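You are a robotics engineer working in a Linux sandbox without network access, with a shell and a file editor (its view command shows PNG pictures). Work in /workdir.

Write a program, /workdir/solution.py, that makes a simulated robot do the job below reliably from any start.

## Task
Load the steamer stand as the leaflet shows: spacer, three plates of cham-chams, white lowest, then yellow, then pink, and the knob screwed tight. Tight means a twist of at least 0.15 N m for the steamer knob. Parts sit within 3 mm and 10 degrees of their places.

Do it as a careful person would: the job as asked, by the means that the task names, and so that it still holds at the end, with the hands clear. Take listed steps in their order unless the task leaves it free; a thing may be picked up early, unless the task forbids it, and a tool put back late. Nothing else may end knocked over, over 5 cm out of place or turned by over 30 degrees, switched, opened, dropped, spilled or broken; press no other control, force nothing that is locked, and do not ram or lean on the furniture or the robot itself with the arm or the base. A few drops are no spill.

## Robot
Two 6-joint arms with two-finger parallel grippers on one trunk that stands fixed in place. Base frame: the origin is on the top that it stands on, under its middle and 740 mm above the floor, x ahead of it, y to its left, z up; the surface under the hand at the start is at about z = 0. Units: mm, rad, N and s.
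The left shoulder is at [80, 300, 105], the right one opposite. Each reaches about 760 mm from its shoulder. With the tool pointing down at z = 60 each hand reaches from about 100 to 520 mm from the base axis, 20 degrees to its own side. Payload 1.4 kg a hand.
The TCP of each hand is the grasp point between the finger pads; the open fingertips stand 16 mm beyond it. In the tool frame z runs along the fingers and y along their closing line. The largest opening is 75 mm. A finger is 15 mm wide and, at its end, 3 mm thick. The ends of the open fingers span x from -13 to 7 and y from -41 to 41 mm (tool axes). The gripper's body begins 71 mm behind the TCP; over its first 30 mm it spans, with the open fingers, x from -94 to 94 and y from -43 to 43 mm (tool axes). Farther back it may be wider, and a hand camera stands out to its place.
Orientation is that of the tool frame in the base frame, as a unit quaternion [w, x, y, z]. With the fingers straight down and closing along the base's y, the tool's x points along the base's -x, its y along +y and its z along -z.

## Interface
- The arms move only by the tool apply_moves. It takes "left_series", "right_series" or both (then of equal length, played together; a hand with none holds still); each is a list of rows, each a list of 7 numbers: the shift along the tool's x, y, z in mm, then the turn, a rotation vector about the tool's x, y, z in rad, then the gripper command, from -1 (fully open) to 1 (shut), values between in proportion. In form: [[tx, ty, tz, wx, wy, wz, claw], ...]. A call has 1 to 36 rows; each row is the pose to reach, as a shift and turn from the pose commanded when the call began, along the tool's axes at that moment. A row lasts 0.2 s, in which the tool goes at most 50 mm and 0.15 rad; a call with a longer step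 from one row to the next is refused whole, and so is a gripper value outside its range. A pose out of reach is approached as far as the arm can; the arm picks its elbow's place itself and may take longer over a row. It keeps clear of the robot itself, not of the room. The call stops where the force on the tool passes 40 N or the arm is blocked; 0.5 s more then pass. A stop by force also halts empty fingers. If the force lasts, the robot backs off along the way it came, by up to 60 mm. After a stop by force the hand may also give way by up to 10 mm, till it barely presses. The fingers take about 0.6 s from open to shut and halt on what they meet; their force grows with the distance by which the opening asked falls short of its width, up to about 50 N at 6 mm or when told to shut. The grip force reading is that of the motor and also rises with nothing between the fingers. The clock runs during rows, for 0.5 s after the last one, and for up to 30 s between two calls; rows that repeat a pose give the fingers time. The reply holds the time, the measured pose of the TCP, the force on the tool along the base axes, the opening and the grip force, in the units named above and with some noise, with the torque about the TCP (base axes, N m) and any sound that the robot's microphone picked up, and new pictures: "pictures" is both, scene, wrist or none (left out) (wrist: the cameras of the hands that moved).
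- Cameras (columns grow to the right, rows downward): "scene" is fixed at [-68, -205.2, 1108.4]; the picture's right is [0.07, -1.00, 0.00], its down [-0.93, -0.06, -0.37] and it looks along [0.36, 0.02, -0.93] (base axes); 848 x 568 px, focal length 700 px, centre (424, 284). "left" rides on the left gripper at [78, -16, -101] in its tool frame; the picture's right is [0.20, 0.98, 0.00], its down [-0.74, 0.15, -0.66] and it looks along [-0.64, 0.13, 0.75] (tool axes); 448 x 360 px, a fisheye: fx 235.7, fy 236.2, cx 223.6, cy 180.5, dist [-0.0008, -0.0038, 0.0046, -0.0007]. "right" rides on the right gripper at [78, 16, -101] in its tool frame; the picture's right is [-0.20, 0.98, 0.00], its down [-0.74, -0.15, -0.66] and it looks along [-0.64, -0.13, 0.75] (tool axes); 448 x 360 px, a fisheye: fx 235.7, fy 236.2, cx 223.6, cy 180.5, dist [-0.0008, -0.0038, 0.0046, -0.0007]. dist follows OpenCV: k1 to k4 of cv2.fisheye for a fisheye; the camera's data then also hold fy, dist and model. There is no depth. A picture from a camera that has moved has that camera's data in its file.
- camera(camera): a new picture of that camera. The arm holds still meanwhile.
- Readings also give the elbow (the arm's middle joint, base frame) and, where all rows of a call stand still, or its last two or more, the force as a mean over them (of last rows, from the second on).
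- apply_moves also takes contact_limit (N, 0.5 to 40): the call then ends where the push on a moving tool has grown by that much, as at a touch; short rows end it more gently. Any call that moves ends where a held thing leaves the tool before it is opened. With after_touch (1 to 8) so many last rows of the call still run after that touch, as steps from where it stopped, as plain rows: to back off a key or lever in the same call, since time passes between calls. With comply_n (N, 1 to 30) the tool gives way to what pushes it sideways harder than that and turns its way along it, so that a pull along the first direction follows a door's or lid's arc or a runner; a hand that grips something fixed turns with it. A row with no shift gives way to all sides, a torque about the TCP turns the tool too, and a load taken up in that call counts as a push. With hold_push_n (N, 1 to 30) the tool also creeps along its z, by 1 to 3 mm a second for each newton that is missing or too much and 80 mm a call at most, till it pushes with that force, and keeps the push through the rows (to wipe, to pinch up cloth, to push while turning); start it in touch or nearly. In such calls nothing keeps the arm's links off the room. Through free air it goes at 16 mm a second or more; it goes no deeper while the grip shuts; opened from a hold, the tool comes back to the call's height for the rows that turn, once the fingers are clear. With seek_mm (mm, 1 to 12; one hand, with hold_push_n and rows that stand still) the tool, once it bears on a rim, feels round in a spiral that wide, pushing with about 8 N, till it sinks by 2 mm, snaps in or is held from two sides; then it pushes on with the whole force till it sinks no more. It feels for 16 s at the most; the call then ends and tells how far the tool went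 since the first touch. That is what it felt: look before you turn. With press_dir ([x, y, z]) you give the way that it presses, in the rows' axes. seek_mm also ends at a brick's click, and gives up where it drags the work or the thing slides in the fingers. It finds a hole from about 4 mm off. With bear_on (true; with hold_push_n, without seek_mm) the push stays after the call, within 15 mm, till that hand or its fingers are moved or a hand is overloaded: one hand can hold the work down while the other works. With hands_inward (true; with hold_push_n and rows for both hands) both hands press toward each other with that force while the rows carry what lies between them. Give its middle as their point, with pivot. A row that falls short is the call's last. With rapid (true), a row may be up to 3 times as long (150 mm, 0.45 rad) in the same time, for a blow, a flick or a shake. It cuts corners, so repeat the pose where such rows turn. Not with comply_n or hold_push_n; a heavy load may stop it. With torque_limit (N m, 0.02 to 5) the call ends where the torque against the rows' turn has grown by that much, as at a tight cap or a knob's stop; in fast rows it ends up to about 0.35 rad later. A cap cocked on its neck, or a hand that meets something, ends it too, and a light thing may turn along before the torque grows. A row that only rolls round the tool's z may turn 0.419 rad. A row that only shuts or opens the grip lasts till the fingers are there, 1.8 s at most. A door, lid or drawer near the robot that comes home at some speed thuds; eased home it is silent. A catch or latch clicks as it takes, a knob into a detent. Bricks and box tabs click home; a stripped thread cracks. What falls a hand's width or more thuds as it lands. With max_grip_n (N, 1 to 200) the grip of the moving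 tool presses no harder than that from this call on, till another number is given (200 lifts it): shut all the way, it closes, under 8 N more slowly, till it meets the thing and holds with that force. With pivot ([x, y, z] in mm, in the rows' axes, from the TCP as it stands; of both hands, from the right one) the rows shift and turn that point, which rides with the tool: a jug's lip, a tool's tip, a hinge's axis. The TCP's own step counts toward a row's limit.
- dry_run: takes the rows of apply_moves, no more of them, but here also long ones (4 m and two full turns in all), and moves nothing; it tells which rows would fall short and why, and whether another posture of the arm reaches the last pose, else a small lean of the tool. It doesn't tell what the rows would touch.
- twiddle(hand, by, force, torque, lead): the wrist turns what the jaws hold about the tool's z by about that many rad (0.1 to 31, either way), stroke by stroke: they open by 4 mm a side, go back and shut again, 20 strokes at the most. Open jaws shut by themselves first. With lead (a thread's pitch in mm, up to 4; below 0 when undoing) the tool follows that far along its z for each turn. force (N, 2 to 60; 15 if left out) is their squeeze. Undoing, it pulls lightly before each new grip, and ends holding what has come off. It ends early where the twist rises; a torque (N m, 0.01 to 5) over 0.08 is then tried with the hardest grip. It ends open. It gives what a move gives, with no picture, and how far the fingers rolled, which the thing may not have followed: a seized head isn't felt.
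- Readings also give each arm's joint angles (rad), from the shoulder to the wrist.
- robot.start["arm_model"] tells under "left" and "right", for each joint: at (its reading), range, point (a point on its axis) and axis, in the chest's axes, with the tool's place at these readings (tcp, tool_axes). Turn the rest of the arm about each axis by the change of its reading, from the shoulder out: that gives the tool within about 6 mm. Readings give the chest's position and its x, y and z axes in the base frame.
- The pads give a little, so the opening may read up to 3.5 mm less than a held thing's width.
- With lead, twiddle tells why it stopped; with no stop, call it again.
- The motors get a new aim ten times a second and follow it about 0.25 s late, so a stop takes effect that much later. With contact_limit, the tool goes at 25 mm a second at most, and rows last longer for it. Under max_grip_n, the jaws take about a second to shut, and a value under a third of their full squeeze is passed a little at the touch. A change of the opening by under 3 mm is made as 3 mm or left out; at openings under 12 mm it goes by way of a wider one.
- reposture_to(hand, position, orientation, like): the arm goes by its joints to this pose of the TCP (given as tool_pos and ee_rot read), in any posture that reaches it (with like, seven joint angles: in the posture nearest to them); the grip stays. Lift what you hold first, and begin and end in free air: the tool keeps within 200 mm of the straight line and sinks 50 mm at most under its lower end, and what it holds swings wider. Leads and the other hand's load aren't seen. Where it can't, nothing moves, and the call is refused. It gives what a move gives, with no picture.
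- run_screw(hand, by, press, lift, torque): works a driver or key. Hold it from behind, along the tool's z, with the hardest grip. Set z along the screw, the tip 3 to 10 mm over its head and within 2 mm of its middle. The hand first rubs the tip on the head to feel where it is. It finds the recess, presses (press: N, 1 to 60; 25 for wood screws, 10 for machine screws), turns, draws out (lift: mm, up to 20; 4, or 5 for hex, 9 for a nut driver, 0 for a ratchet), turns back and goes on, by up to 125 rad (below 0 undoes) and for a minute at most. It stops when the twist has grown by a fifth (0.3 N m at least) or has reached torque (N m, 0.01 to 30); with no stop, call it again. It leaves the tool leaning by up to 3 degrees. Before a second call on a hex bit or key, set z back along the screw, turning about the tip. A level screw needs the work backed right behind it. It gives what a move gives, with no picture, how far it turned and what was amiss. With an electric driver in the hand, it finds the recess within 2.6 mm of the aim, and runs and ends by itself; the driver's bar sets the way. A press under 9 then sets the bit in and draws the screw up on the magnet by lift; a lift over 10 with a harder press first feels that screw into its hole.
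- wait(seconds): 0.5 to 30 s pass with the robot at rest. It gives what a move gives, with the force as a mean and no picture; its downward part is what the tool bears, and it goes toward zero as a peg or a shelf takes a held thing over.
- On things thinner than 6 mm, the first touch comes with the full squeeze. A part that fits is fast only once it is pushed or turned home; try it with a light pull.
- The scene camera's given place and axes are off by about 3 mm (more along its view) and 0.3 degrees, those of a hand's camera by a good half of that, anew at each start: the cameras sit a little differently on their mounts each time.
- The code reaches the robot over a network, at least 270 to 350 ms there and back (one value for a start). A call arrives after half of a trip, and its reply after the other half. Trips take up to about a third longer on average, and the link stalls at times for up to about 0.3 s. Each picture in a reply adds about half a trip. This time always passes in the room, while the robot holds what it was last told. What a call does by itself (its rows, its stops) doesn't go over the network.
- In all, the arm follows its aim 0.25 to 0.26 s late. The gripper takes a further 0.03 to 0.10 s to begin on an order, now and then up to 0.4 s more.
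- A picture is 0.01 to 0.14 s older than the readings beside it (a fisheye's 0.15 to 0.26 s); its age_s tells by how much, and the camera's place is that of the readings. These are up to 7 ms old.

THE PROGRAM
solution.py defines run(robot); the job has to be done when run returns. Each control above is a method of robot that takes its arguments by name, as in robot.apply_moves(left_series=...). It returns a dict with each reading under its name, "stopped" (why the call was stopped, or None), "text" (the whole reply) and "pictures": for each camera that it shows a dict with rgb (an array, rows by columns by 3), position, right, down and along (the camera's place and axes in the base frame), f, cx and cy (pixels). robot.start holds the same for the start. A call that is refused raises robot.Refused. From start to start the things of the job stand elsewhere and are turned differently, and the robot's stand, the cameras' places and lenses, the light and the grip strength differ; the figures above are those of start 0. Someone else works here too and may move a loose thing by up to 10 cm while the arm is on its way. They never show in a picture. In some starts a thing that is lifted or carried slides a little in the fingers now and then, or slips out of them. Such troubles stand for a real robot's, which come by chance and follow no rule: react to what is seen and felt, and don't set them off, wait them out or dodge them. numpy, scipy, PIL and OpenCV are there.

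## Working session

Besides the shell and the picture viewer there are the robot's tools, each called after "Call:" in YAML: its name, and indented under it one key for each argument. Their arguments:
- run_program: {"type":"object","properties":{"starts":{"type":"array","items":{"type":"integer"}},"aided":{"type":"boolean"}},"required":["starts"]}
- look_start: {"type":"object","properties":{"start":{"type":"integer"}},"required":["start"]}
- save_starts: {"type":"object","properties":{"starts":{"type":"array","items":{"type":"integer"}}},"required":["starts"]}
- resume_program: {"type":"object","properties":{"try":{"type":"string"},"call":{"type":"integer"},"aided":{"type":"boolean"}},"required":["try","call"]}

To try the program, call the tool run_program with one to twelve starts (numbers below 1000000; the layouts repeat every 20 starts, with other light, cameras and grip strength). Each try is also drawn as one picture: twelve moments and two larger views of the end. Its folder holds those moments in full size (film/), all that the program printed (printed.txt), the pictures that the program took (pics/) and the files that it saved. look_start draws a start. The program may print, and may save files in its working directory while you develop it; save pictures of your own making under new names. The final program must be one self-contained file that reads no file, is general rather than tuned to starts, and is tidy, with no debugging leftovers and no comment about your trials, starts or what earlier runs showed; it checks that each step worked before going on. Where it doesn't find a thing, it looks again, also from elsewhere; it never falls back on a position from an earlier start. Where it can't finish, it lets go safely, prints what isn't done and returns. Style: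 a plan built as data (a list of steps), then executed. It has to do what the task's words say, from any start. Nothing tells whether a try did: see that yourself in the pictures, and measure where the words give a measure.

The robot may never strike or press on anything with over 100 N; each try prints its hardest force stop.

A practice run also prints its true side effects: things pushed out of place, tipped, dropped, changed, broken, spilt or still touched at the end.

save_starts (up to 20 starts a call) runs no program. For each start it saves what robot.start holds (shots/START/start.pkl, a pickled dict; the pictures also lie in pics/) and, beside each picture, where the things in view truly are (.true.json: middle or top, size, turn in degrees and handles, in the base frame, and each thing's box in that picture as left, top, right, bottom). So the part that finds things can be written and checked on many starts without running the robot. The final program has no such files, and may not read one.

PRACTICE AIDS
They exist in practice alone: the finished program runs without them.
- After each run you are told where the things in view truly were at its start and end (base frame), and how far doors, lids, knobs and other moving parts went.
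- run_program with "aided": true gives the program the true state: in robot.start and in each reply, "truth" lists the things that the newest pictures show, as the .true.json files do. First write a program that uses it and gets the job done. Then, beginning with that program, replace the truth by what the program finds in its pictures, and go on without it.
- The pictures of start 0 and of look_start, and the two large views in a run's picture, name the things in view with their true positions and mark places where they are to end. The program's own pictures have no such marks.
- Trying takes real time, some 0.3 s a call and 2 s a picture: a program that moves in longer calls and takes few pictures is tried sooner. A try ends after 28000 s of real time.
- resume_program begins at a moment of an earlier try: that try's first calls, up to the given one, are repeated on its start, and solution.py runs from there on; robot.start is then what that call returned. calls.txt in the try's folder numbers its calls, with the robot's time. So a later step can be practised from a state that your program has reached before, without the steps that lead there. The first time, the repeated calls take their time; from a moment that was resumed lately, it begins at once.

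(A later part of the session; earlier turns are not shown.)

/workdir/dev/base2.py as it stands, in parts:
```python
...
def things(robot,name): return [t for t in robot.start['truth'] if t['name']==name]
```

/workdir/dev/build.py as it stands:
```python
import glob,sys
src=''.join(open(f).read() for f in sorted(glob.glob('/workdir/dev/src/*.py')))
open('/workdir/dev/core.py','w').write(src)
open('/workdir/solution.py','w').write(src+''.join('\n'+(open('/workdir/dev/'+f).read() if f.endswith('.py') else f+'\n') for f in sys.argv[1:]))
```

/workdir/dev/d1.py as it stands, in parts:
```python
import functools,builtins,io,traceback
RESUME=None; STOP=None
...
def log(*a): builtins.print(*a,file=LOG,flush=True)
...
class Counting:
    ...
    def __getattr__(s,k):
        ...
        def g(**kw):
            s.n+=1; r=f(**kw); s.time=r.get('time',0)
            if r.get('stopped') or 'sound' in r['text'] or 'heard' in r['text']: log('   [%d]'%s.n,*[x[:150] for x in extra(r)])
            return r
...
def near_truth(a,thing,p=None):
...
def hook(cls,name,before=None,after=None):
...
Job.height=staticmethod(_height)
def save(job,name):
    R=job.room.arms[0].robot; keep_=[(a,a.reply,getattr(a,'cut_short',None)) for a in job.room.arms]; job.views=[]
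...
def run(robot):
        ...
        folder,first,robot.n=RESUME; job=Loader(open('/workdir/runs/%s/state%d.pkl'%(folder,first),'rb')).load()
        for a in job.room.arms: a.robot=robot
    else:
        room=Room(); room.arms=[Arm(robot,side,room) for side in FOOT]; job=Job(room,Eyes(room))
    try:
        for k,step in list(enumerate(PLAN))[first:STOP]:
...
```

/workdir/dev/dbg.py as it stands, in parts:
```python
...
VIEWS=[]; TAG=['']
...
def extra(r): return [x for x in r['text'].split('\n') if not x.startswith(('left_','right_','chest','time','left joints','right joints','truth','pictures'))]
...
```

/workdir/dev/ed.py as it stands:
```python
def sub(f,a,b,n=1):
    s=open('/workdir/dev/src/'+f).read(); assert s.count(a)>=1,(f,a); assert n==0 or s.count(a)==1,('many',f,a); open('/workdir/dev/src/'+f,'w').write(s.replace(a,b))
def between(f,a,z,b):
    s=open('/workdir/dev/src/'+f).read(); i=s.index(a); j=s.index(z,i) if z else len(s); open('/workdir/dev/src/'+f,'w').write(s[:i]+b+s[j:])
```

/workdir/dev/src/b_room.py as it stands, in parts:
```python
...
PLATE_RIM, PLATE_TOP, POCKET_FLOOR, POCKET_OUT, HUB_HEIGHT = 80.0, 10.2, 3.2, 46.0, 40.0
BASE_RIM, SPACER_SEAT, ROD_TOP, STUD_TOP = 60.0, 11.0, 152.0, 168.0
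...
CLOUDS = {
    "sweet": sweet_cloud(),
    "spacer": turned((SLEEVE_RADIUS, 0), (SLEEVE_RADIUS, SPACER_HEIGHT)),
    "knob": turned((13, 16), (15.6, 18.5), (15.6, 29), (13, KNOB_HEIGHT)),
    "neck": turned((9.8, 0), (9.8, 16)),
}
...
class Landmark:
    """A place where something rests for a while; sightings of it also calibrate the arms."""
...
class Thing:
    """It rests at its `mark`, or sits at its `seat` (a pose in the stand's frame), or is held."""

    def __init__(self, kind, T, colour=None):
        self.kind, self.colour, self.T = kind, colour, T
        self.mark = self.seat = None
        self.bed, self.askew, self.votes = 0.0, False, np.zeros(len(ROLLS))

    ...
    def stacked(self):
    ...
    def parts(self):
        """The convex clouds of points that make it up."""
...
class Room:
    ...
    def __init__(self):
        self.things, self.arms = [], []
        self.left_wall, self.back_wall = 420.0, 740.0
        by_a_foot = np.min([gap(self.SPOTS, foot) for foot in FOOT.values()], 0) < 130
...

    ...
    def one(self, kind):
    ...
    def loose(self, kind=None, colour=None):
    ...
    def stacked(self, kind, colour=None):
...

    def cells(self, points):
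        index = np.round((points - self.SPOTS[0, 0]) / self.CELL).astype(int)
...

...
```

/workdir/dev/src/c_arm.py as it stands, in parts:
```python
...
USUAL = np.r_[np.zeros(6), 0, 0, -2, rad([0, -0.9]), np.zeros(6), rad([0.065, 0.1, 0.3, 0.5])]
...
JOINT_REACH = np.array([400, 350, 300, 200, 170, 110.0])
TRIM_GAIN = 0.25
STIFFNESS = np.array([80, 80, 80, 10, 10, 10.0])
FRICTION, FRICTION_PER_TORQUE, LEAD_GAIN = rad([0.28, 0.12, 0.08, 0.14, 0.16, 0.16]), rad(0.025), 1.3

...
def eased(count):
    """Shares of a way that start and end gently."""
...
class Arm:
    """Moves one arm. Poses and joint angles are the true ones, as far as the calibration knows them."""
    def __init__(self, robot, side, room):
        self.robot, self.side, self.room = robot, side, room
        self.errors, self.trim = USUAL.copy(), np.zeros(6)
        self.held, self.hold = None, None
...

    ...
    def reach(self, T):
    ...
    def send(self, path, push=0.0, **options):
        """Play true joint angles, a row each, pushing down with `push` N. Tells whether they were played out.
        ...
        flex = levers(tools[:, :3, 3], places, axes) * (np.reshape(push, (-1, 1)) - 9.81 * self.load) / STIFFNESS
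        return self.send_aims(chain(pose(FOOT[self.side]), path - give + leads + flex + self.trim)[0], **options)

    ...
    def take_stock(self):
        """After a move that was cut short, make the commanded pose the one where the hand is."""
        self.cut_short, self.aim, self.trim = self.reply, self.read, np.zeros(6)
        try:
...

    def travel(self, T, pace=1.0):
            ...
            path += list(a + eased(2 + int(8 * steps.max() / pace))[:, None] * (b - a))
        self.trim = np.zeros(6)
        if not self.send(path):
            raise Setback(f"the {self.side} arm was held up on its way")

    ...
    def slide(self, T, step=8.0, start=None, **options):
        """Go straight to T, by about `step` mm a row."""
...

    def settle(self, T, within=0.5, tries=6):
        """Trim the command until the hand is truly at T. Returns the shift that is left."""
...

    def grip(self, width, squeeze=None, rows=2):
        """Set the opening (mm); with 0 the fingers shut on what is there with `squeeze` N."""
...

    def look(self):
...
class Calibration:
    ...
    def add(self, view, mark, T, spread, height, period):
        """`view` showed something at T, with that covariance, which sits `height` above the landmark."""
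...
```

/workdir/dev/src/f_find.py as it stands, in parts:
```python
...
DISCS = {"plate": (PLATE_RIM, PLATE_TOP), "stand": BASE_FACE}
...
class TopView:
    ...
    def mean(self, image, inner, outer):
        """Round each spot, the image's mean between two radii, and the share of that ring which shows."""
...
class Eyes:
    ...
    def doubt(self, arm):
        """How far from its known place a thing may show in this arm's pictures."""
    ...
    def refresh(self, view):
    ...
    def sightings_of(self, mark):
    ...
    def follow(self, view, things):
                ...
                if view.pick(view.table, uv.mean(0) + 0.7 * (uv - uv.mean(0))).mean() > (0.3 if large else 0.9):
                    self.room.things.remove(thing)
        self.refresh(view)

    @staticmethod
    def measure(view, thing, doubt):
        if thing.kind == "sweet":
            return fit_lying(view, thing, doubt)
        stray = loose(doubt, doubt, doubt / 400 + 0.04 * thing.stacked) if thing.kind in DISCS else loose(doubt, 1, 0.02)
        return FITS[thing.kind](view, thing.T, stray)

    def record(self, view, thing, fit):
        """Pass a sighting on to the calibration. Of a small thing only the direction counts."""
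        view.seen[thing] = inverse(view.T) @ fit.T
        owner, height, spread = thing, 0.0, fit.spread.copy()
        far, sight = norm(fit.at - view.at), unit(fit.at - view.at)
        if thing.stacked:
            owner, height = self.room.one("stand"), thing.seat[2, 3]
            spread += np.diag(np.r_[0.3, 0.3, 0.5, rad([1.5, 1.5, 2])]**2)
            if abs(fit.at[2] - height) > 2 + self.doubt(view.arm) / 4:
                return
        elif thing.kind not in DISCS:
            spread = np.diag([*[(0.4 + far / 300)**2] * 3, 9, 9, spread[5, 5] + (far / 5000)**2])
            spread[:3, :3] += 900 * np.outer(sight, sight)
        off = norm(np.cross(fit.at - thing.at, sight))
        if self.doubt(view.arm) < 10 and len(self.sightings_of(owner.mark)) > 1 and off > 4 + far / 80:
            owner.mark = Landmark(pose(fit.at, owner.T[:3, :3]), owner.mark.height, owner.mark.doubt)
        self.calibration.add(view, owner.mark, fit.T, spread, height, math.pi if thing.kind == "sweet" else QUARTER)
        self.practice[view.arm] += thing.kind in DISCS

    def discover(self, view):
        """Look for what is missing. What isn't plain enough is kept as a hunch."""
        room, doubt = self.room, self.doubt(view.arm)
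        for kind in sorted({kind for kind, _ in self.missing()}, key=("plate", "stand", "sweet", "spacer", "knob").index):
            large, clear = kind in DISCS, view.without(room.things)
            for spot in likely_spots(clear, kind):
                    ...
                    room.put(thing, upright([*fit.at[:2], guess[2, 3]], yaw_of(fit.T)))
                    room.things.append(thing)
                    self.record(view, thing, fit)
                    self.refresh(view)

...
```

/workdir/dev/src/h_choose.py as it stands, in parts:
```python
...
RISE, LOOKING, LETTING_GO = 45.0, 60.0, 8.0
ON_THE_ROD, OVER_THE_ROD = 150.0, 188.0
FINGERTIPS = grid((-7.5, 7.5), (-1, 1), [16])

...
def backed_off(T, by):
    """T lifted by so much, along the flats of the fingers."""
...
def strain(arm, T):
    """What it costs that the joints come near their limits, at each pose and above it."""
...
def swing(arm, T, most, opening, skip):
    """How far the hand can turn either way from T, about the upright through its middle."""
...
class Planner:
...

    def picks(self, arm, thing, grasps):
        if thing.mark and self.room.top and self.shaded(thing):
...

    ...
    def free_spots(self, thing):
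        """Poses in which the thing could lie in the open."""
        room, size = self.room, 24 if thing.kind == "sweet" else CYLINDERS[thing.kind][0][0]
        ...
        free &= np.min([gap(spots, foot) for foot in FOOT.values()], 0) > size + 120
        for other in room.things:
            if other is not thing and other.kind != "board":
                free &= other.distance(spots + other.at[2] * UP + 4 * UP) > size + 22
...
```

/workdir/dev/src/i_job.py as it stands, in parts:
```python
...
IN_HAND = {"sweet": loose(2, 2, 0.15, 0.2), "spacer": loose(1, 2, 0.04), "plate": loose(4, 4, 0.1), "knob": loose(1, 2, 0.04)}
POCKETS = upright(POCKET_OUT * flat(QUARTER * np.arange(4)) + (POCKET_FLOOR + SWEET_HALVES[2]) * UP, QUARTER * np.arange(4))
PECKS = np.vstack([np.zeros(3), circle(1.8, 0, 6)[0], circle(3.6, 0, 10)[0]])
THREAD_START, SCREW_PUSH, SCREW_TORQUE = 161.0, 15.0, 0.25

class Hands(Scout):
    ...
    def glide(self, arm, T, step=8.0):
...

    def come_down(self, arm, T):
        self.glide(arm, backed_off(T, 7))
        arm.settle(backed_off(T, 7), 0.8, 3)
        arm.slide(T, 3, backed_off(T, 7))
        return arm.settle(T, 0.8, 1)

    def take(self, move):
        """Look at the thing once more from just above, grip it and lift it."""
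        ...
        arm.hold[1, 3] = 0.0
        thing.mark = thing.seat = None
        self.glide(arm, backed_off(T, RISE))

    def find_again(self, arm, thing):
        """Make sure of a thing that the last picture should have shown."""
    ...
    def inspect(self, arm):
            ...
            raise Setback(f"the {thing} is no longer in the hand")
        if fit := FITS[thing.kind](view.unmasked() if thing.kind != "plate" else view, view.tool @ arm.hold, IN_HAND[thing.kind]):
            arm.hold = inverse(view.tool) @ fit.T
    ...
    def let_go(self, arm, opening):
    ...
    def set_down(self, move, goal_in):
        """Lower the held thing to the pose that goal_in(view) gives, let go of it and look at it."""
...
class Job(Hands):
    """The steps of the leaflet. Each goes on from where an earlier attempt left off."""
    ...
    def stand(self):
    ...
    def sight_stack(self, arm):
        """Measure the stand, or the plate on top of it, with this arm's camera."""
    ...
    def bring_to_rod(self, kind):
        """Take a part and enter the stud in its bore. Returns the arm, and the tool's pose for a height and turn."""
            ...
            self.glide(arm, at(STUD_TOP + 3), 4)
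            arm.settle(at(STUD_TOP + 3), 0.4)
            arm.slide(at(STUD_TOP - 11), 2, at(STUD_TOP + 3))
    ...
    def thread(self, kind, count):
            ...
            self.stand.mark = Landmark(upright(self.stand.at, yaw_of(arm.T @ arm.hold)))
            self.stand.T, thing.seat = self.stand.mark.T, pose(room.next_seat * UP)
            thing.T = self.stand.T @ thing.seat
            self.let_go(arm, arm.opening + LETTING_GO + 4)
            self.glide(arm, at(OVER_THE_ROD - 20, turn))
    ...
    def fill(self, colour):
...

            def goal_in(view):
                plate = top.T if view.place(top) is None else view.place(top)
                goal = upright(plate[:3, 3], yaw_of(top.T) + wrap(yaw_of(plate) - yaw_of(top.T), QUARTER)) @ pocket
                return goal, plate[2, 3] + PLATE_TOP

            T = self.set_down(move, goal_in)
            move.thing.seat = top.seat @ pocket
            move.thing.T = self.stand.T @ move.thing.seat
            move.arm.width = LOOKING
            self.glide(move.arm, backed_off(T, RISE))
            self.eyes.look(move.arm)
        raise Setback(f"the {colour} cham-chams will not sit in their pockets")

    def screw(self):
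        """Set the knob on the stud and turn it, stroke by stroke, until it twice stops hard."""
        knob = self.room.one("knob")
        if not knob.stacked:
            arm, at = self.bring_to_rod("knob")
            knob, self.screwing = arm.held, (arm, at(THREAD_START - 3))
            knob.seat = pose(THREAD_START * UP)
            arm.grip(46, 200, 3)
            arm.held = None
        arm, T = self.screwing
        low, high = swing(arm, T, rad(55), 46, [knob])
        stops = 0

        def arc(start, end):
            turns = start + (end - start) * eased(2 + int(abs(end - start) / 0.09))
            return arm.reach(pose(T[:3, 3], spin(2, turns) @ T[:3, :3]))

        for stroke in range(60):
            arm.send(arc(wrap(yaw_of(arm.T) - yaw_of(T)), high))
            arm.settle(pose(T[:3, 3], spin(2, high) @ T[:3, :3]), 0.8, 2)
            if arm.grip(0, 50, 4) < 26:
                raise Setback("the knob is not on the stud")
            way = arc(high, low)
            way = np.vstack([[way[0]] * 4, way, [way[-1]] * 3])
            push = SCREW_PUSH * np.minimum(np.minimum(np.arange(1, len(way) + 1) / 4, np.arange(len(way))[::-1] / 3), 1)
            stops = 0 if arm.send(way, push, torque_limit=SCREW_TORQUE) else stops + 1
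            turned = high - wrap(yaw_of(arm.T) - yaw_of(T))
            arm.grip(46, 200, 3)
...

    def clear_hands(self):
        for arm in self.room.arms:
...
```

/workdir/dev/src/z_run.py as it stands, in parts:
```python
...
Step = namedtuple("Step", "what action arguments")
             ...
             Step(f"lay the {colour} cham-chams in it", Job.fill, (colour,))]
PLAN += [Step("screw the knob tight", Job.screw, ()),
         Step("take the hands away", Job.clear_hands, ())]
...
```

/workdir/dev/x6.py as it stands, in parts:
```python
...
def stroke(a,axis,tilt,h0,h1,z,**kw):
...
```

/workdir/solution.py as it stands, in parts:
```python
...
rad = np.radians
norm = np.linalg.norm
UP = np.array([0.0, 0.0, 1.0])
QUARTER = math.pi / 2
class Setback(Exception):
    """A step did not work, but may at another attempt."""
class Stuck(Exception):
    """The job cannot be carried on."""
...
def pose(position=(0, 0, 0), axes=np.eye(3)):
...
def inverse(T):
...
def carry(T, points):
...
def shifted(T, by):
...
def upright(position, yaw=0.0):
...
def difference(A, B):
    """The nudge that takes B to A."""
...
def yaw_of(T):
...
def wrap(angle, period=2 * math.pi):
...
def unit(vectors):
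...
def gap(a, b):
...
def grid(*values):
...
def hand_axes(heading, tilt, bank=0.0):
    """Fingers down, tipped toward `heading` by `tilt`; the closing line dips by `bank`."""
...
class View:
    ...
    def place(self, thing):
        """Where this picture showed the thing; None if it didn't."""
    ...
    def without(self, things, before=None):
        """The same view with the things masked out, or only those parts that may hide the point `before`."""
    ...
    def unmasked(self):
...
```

```bash
cd /workdir/dev
python3 - <<'E'
from ed import *
# ---- arm
sub('c_arm.py','TRIM_GAIN = 0.25\n','')
sub('c_arm.py','rad(0.025), 1.3','rad(0.025), 2.5')
sub('c_arm.py','self.errors, self.trim = USUAL.copy(), np.zeros(6)','self.errors = USUAL.copy()')
sub('c_arm.py',' + leads + flex + self.trim)',' + leads + flex)')
sub('c_arm.py','self.cut_short, self.aim, self.trim = self.reply, self.read, np.zeros(6)','self.aim = self.read')
sub('c_arm.py','''        self.trim = np.zeros(6)
        if not self.send(path):''','''        if not self.send(path):''')
between('c_arm.py','    def settle(','    def grip(','''    def settle(self, T, within, tries):
        """Nudge the hand until it is truly at T. Returns the shift that is left."""
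        goal = aim = self.reach(T)
        for attempt in range(tries + 1):
            miss = difference(T, self.T)
            if attempt == tries or np.isnan(goal).any() or norm(miss * [1, 1, 0.6, 30, 30, 20]) < within:
                return miss[:3]
            aim = aim + 0.15 * (goal - self.q)
            self.send([aim])

''')
# ---- room
sub('b_room.py','''        self.mark = self.seat = None
''','''        self.mark, self.seat, self.seats = None, None, []
''')
sub('b_room.py','''    """It rests at its `mark`, or sits at its `seat` (a pose in the stand's frame), or is held."""''','''    """It rests at its `mark`, or is held, or sits at its `seat` in the stand's frame (`seats`: as measured)."""''')
sub('b_room.py','''    def cells(self''','''    def stack(self, thing, seat):
        thing.T, thing.seat, thing.mark = self.one("stand").T @ seat, seat, None

    def cells(self''')
sub('b_room.py','''        self.things, self.arms = [], []
''','''        self.things, self.arms, self.found_at = [], [], []
''')
# ---- eyes
sub('f_find.py','''                    self.room.things.remove(thing)
        self.refresh(view)

''','''                    self.room.things.remove(thing)
        self.refresh(view)
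        if top in view.seen:
            self.follow_in_pockets(view)

    def follow_in_pockets(self, view):
        """Measure the cham-chams in the top plate against that plate."""
        room, frame = self.room, view.place(self.room.top) @ inverse(self.room.top.seat)
        for thing in [thing for thing in room.stacked("sweet") if thing.at[2] > room.top.at[2]]:
            guess, clear = frame @ thing.seat, view.without([t for t in room.things if t is not thing], thing.at)
            if norm(view.at - thing.at) < 280 and clear.overhead(carry(guess, CLOUDS["sweet"]), 30)[1].mean() > 0.85:
                fit = fit_sweet(clear, guess, loose(4, 0.4, 0.03, 0.2))
                if fit and fit.plain:
                    view.seen[thing] = inverse(view.T) @ fit.T
                    thing.seats.append(inverse(frame) @ fit.T)
                    x, y, yaw = np.mean([[*seat[:2, 3], wrap(yaw_of(seat) - yaw_of(thing.seat))] for seat in thing.seats[-3:]], 0)
                    room.stack(thing, upright((x, y, thing.seat[2, 3]), yaw_of(thing.seat) + yaw))

''')
between('f_find.py','    def record(','    def discover(','''    def record(self, view, thing, fit):
        """Pass a sighting on to the calibration. Of a small thing only the direction counts."""
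        owner, height, spread, T = thing, 0.0, fit.spread.copy(), fit.T
        far, sight = norm(fit.at - view.at), unit(fit.at - view.at)
        off = norm(np.cross(fit.at - thing.at, sight))
        moved = off > 4 + far / 80
        if thing.stacked:
            owner, height = self.room.one("stand"), thing.seat[2, 3]
            if abs(fit.at[2] - height) > 2 + self.doubt(view.arm) / 4:
                return
            turn = wrap(yaw_of(T) - yaw_of(thing.T), QUARTER)
            turn *= abs(turn) > math.sqrt(spread[5, 5])
            T, moved = upright(fit.at, yaw_of(thing.T) + turn), off > 1 + far / 250 or abs(turn) > rad(1)
            spread = np.diag(np.r_[spread.diagonal()[:3] + (0.1, 0.1, 0.3), 1, 1, min(spread[5, 5], 1) + rad(0.3)**2])
        elif thing.kind not in DISCS:
            spread = np.diag([*[(0.4 + far / 300)**2] * 3, 9, 9, spread[5, 5] + (far / 5000)**2])
            spread[:3, :3] += 900 * np.outer(sight, sight)
        if moved and self.doubt(view.arm) < 10 and len(self.sightings_of(owner.mark)) > (not thing.stacked):
            owner.mark = Landmark(T if thing.stacked else pose(fit.at, owner.T[:3, :3]), owner.mark.height, owner.mark.doubt)
        view.seen[thing] = inverse(view.T) @ T
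        self.calibration.add(view, owner.mark, T, spread, height, math.pi if thing.kind == "sweet" else QUARTER)
        self.practice[view.arm] += thing.kind in DISCS

''')
sub('f_find.py','''                    room.things.append(thing)
                    self.record(view, thing, fit)''','''                    room.things.append(thing)
                    room.found_at.append(fit.at)
                    self.record(view, thing, fit)''')
# ---- planner
sub('h_choose.py','''        for other in room.things:
            if other is not thing and other.kind != "board":''','''        free &= (off < 0) | (gap(spots[:, None], room.found_at).min(1) < 110)
        for other in room.things:
            if other is not thing and other.kind != "board":''')
sub('h_choose.py','"""Poses in which the thing could lie in the open."""','"""Poses in which the thing could lie in the open, on the board or among the parts."""')
# ---- job
between('i_job.py','    def come_down(','    def take(','''    def come_down(self, arm, T):
        self.glide(arm, backed_off(T, 8))
        arm.slide(T, 3, backed_off(T, 8))
        return arm.settle(T, 0.65, 4)

''')
sub('i_job.py','''        thing.mark = thing.seat = None
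''','''        thing.mark, thing.seat, thing.seats = None, None, []
''')
sub('i_job.py','''        if fit := FITS[thing.kind](view.unmasked() if thing.kind != "plate" else view, view.tool @ arm.hold, IN_HAND[thing.kind]):''',
'''        clear = view if thing.kind == "plate" else view.unmasked().without([self.room.one("stand")], thing.at)
        if fit := FITS[thing.kind](clear, view.tool @ arm.hold, IN_HAND[thing.kind]):''')
sub('i_job.py','arm.settle(at(STUD_TOP + 3), 0.4)','arm.settle(at(STUD_TOP + 3), 0.5, 6)')
sub('i_job.py','''            self.stand.T, thing.seat = self.stand.mark.T, pose(room.next_seat * UP)
            thing.T = self.stand.T @ thing.seat
''','''            self.stand.T = self.stand.mark.T
            room.stack(thing, pose(room.next_seat * UP))
''')
between('i_job.py','''            def goal_in(view):''','''    def clear_hands''','''            def goal_in(view):
                plate = view.place(top) if top in view.seen else top.T
                return plate @ pocket, plate[2, 3] + PLATE_TOP

            T = self.set_down(move, goal_in)
            room.stack(move.thing, top.seat @ pocket)
            move.arm.width = LOOKING
            self.glide(move.arm, backed_off(T, RISE))
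            if move.thing not in self.eyes.look(move.arm).seen:
                self.find_again(move.arm, move.thing)
        raise Setback(f"the {colour} cham-chams will not sit in their pockets")

    def start_knob(self):
        """Set the knob on the stud."""
        if not self.room.stacked("knob"):
            arm, at = self.bring_to_rod("knob")
            self.room.stack(arm.held, pose(THREAD_START * UP))
            self.let_go(arm, KNOB_OPENING)
            self.glide(arm, at(OVER_THE_ROD + 10))

    def screw(self):
        """Turn the knob down stroke by stroke. It is tight once the stand, pressed to the table, turns along."""
        knob = self.room.one("knob")
        arm, grasp, low, high = self.planner.strokes(knob)
        self.sight_stack(arm)
        yaw = yaw_of(grasp)

        def at(turn):
            return upright(knob.at, turn) @ grasp

        def twist(end, push, **limit):
            start = wrap(yaw_of(arm.T) - yaw)
            turns = np.r_[[start] * 3, start + (end - start) * eased(2 + int(abs(end - start) / 0.09)), [end] * 3]
            ramp = np.minimum(np.arange(1, len(turns) + 1), np.arange(len(turns))[::-1]) / 3
            return arm.send(arm.reach(at(turns)), push * np.minimum(ramp, 1), **limit)

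        arm.width = KNOB_OPENING
        arm.travel(backed_off(at(high), RISE))
        self.come_down(arm, at(high))
        for _ in range(60):
            before, near_the_end = yaw_of(self.stand.T), knob.seat[2, 3] < self.room.next_seat + 1.2
            if arm.grip(0, 50, 4) < 26:
                raise Setback("the knob is not on the stud")
            if not near_the_end:
                twist(low, RUNNING_PUSH)
            elif not twist(low, TIGHTENING_PUSH, torque_limit=SEATING_TORQUE):
                twist(max(wrap(yaw_of(arm.T) - yaw) - rad(30), low), TIGHTENING_PUSH)
            sunk = PITCH * (high - wrap(yaw_of(arm.T) - yaw)) / (2 * math.pi)
            self.room.stack(knob, pose(max(knob.seat[2, 3] - sunk, self.room.next_seat) * UP))
            arm.grip(KNOB_OPENING, 200, 3)
            twist(high, 0)
            self.eyes.look(arm)
            if abs(wrap(yaw_of(self.stand.T) - before, QUARTER)) > rad(9):
                if near_the_end:
                    return self.glide(arm, backed_off(arm.T, RISE))
                self.room.stack(knob, pose(self.room.next_seat * UP))
            arm.settle(at(high), 0.8, 2)
        raise Stuck("the knob does not get tight")

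''')
sub('i_job.py','THREAD_START, SCREW_PUSH, SCREW_TORQUE = 161.0, 15.0, 0.25','THREAD_START, PITCH, KNOB_OPENING = 161.0, 1.0, 46.0\nRUNNING_PUSH, TIGHTENING_PUSH, SEATING_TORQUE = 3.0, 14.0, 0.2')
sub('h_choose.py','''    def picks(self''','''    def strokes(self, knob):
        """The arm and grasp that turn the knob best, and how far they can turn either way."""
        offers = []
        for arm in self.scout.arms:
            for heading, tilt in grid(rad(np.arange(-60, 61, 30)), rad([22, 30, 38, 46])):
                grasp = pose(KNOB_GRIP * UP, hand_axes(bearing(arm, knob.at) + heading, tilt))
                low, high = swing(arm, shifted(grasp, knob.at), rad(55), KNOB_OPENING, [knob])
                ends = upright(knob.at, np.array([low, 0, high])) @ grasp
                cost = np.minimum(strain(arm, ends), (9, 9, np.inf)).sum() + 2 * (tilt + low - high) + abs(heading) + 0.3 * arm.parked
                offers += [(cost, arm, grasp, low, high)] if high - low > 0.7 and np.isfinite(cost) else []
        if not offers:
            raise Stuck("neither hand can turn the knob")
        return min(offers, key=lambda offer: offer[0])[1:]

    def picks(self''')
sub('i_job.py','THREAD_START, PITCH, KNOB_OPENING = 161.0, 1.0, 46.0','THREAD_START, PITCH = 161.0, 1.0')
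sub('h_choose.py','ON_THE_ROD, OVER_THE_ROD = 150.0, 188.0','ON_THE_ROD, OVER_THE_ROD = 150.0, 188.0\nKNOB_GRIP, KNOB_OPENING = 27.0, 46.0')
sub('z_run.py','''PLAN += [Step("screw the knob tight"''','''PLAN += [Step("set the knob on the stud", Job.start_knob, ()),
         Step("screw the knob tight"''')
s=open('d1.py').read()
s=s.replace("""if r.get('stopped') or 'sound' in r['text'] or 'heard' in r['text']: log('   [%d]'%s.n,*[x[:150] for x in extra(r)])""","""if r.get('stopped') or any(w in r['text'] for w in('sound','heard','out of reach')): log('   [%d]'%s.n,*[x[:260] for x in extra(r)])""")
s=s.replace("""        for a in job.room.arms: a.robot=robot
""","""        for a in job.room.arms: a.robot=robot
        for t in job.room.things: t.seats=getattr(t,'seats',[])
        job.room.found_at=getattr(job.room,'found_at',[t.at for t in job.room.things])
""")
s=s.replace("def save(job","""def _seats(s,x,r,v):
    P=[(t,s.room.top) for t in s.room.stacked('sweet') if t in v.seen]; o=[]
    for t,top in P:
        X=inverse(top.seat)@t.seats[-1]; k=gap(POCKETS[:,:3,3],X[:3,3]).argmin(); D=inverse(POCKETS[k])@X; o.append('k%d(%.1f %.1f y%.0f)'%(k,*D[:2,3],np.degrees(wrap(yaw_of(D),math.pi))))
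    if o and sys._getframe(4).f_code.co_name in('fill','tour','look_from'): log('   v%d'%(len(VIEWS)-1),'y%.1f'%np.degrees(yaw_of(s.room.top.T)),*o)
hook(Eyes,'follow_in_pockets',None,_seats)
def _look2(s,x,v,a):
    if sys._getframe(2).f_code.co_name=='screw': k=s.room.one('knob'); log('   v%d knob %.1f stand'%(len(VIEWS)-1,k.seat[2,3]),s.room.one('stand').at.round(1),'y%.1f'%np.degrees(yaw_of(s.room.top.T)),'hand',a.T[:3,3].round(1),s.room.top in v.seen,near_truth(a,s.room.top))
hook(Eyes,'look',None,_look2)
hook(Planner,'strokes',None,lambda s,x,r,k:log('   strokes',r[0].side,'tilt %.0f'%np.degrees(math.asin(-r[1][2,0])),np.degrees(r[2:]).round()))
def save(job""").replace("import functools,","import sys,functools,")
open('d1.py','w').write(s)
E
python3 build.py dbg.py d1.py "RESUME=('022_start25',9,730)"; python3 -c "exec(open('/workdir/solution.py').read())"
```

```text
(no output)
```

Call:
resume_program:
  try: "runs/022_start25"
  call: 730
  aided: true

```text
start 25: the program ran to its end; ended at 2071 s after 175 calls; force stops 0; side effects: none; picture: runs/026_start25/film.png
truly, at the start (base frame, mm): steamer stand middle [359.0, 69.0, 84.0], turned -86.0 degrees; spacer sleeve middle [338.0, 192.0, 12.0], turned -127.0 degrees; steamer plate middle [229.0, 271.0, 20.0], turned -91.0 degrees; white cham-cham middle [406.0, -46.0, 10.0], turned 8.0 degrees; white cham-cham middle [171.0, 13.0, 10.0], turned 32.0 degrees; white cham-cham middle [300.0, -134.0, 22.0], turned -139.0 degrees; white cham-cham middle [510.0, -155.0, 10.0], turned 104.0 degrees; steamer plate middle [471.0, 510.0, 20.0], turned 52.0 degrees; yellow cham-cham middle [406.0, -145.0, 22.0], turned -19.0 degrees; yellow cham-cham middle [495.0, -241.0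, 10.0], turned 93.0 degrees; yellow cham-cham middle [496.0, 38.0, 10.0], turned -105.0 degrees; yellow cham-cham middle [502.0, -89.0, 12.0], turned -12.0 degrees; steamer plate middle [453.0, 276.0, 20.0], turned -89.0 degrees; pink cham-cham middle [310.0, -44.0, 10.0], turned 39.0 degrees; pink cham-cham middle [220.0, -236.0, 10.0], turned 62.0 degrees; pink cham-cham middle [195.0, -105.0, 10.0], turned -90.0 degrees
truly, at the end (base frame, mm): steamer stand middle [365.0, 73.0, 84.0], turned -105.0 degrees; steamer plate middle [365.0, 73.0, 55.0], turned -105.0 degrees; white cham-cham middle [354.0, 31.0, 50.0], turned -105.0 degrees; white cham-cham middle [325.0, 87.0, 48.0], turned -16.0 degrees; steamer plate middle [364.0, 72.0, 135.0], turned 74.0 degrees; yellow cham-cham middle [351.0, 29.0, 89.0], turned 77.0 degrees; yellow cham-cham middle [317.0, 90.0, 88.0], turned -18.0 degrees; yellow cham-cham middle [417.0, 56.0, 89.0], turned -18.0 degrees; steamer plate middle [364.0, 73.0, 95.0], turned -108.0 degrees; pink cham-cham middle [377.0, 118.0, 128.0], turned 73.0 degrees; pink cham-cham middle [351.0, 29.0, 129.0], turned 75.0 degrees; pink cham-cham middle [411.0, 61.0, 128.0], turned -17.0 degrees; pink cham-cham middle [320.0, 85.0, 128.0], turned 165.0 degrees; steamer knob middle [365.0, 73.0, 171.0], turned -28.0 degrees; dough board middle [363.0, -180.0, 6.0], turned -90.0 degrees; pot lid middle [208.0, -465.0, 10.0], turned 90.0 degrees
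```

```bash
cd /workdir; d=$(ls -d runs/* | tail -1); echo $d; cut -c1-200 $d/log.txt
```

```text
runs/026_start25
== 9 [730 v0 t0] set the knob on the stud
[730 v0 t0] take left knob at [477. 131.   0.]  h-83 t50 b0 -> [359.  68. 150.] h19 t50 b0 w32 cost 1.4
   down [0.2 0.2 1.2]
   opening 30.9 27.3
[745 v3 t1603] stack [359.1  67.6   0.2] y-3 TRUE [359.  68. 115.] y87 t0
   v3 in hand [-0.8  0.5  0.9  0.5  0.3 -0.7] 30.9 est [359.  68. 189.] 
   height 160.5 yaw 87
== 10 [752 v4 t1616] screw the knob tight
   strokes left tilt 46 [-55.  55.]
[756 v6 t1626] stack [359.1  67.7   0.2] y-3 TRUE [359.  68. 115.] y87 t0
   down [-0.  -0.   0.3]
   v6 knob 160.7 stand [359.1  67.7   0.2] y-3.4 hand [357.3  66.7 186.5] True TRUE [359.  68. 115.] y88 t1
   v7 knob 160.4 stand [359.1  67.6   0.2] y-3.4 hand [358.3  67.8 186.2] True TRUE [359.  68. 115.] y88 t1
   v8 knob 160.1 stand [359.1  67.6   0.2] y-3.4 hand [358.9  67.1 186. ] True TRUE [359.  68. 115.] y89 t1
   v9 knob 159.8 stand [359.1  67.7   0.2] y-3.4 hand [359.4  67.3 185.7] True TRUE [359.  68. 115.] y89 t1
   v10 knob 159.5 stand [359.3  67.5   0. ] y1.6 hand [358.7  66.1 185.6] True TRUE [359.  68. 115.] y90 t1
   v11 knob 159.2 stand [359.3  67.6  -0. ] y1.6 hand [358.4  67.5 184.1] True TRUE [359.  68. 115.] y91 t1
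   v12 knob 158.9 stand [359.3  67.6   0. ] y1.5 hand [358.4  67.1 183.8] True TRUE [359.  68. 115.] y91 t1
   v13 knob 158.6 stand [359.3  67.6   0. ] y2.3 hand [359.   67.6 185.4] True TRUE [359.  68. 115.] y91 t1
   v14 knob 158.2 stand [359.3  67.6   0. ] y2.3 hand [357.7  66.4 184.2] True TRUE [359.  68. 115.] y91 t1
   v15 knob 157.9 stand [359.3  67.6   0. ] y2.3 hand [357.4  67.  184.2] True TRUE [359.  68. 115.] y92 t1
   v16 knob 157.6 stand [359.3  67.6   0. ] y2.3 hand [357.5  66.5 184.4] True TRUE [359.  68. 115.] y92 t1
   v17 knob 157.3 stand [359.3  67.6   0. ] y2.3 hand [358.2  66.9 183.4] True TRUE [359.  68. 115.] y92 t1
   v18 knob 157.0 stand [359.3  67.6   0. ] y2.3 hand [358.5  66.8 183.1] True TRUE [360.  68. 115.] y92 t1
   v19 knob 156.7 stand [359.4  67.5   0. ] y2.3 hand [358.5  66.5 183.5] True TRUE [360.  68. 115.] y92 t1
   v20 knob 156.4 stand [359.4  67.5   0. ] y2.3 hand [358.5  66.2 182.3] True TRUE [360.  68. 115.] y93 t1
   v21 knob 156.1 stand [359.4  67.5   0. ] y2.3 hand [357.7  66.6 181.8] True TRUE [360.  68. 115.] y93 t1
   v22 knob 155.8 stand [359.5  67.5   0. ] y2.3 hand [357.6  66.  181.1] True TRUE [360.  68. 115.] y93 t1
   v23 knob 155.5 stand [359.5  67.5   0. ] y2.3 hand [358.8  65.5 180.6] True TRUE [360.  68. 115.] y93 t1
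   [883] stopped in row 13 (left hand): the torque grew by the amount asked; the commanded pose is now the measured one
   v24 knob 155.3 stand [359.5  67.5   0. ] y2.3 hand [358.5  67.1 181.2] True TRUE [360.  68. 115.] y93 t1
   v25 knob 155.0 stand [359.5  67.5   0. ] y2.3 hand [358.5  67.8 181.2] True TRUE [359.  68. 115.] y93 t1
   [898] stopped in row 14 (left hand): the torque grew by the amount asked; the commanded pose is now the measured one
   v26 knob 155.0 stand [364.5  71.5   0. ] y-18.3 hand [358.9  66.8 181. ] True TRUE [364.  72. 115.] y74 t0
== 11 [904 v27 t2067] take the hands away
== end [905 v27 t2070] cpu 6
```

```bash
cd /workdir; ls; ls dev dev/src; wc -l dev/src/*.py; cat dev/build.py
```

```text
dev
pics
runs
shots
solution.py
start0
dev:
__pycache__
a_kin_old.py
base0.py
base1.py
base2.py
build.py
cal11.pkl
cal5.pkl
cal6.pkl
chamset.pkl
core.py
d1.py
dbg.py
e1.py
e2.py
e3.py
e4.py
e5.py
ed.py
fake.py
geo.py
kin.py
log.txt
mont.py
off.py
s1.py
src
src_bak1
src_bak2
src_bak3
src_bak4
sv5.pkl
sv6.pkl
t1.py
t10.py
t11.py
t12.py
t13.py
t14.py
t15.py
t16.py
t17.py
t18.py
t19.py
t2.py
t20.py
t21.py
t22.py
t23.py
t24.py
t25.py
t26.py
t27.py
t28.py
t29.py
t3.py
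t30.py
t31.py
t32.py
t33.py
t34.py
t35.py
t36.py
t37.py
t38.py
t39.py
t4.py
t40.py
t41.py
t42.py
t43.py
t44.py
t45.py
t46.py
t47.py
t48.py
t49.py
t5.py
t50.py
t51.py
t52.py
t53.py
t54.py
t55.py
t56.py
t6.py
t7.py
t8.py
t9.py
v
vis0.py
vm.py
x0.py
x1.py
x2.py
x3.py
x4.py
x5.py
x6.py
x7.py

dev/src:
a_kin.py
b_room.py
c_arm.py
d_view.py
e_parts.py
f_find.py
g_survey.py
h_choose.py
i_job.py
z_run.py
   186 dev/src/a_kin.py
   186 dev/src/b_room.py
   352 dev/src/c_arm.py
   205 dev/src/d_view.py
   205 dev/src/e_parts.py
   260 dev/src/f_find.py
   171 dev/src/g_survey.py
   200 dev/src/h_choose.py
   326 dev/src/i_job.py
    40 dev/src/z_run.py
  2131 total
import glob,sys
src=''.join(open(f).read() for f in sorted(glob.glob('/workdir/dev/src/*.py')))
open('/workdir/dev/core.py','w').write(src)
open('/workdir/solution.py','w').write(src+''.join('\n'+(open('/workdir/dev/'+f).read() if f.endswith('.py') else f+'\n') for f in sys.argv[1:]))
```

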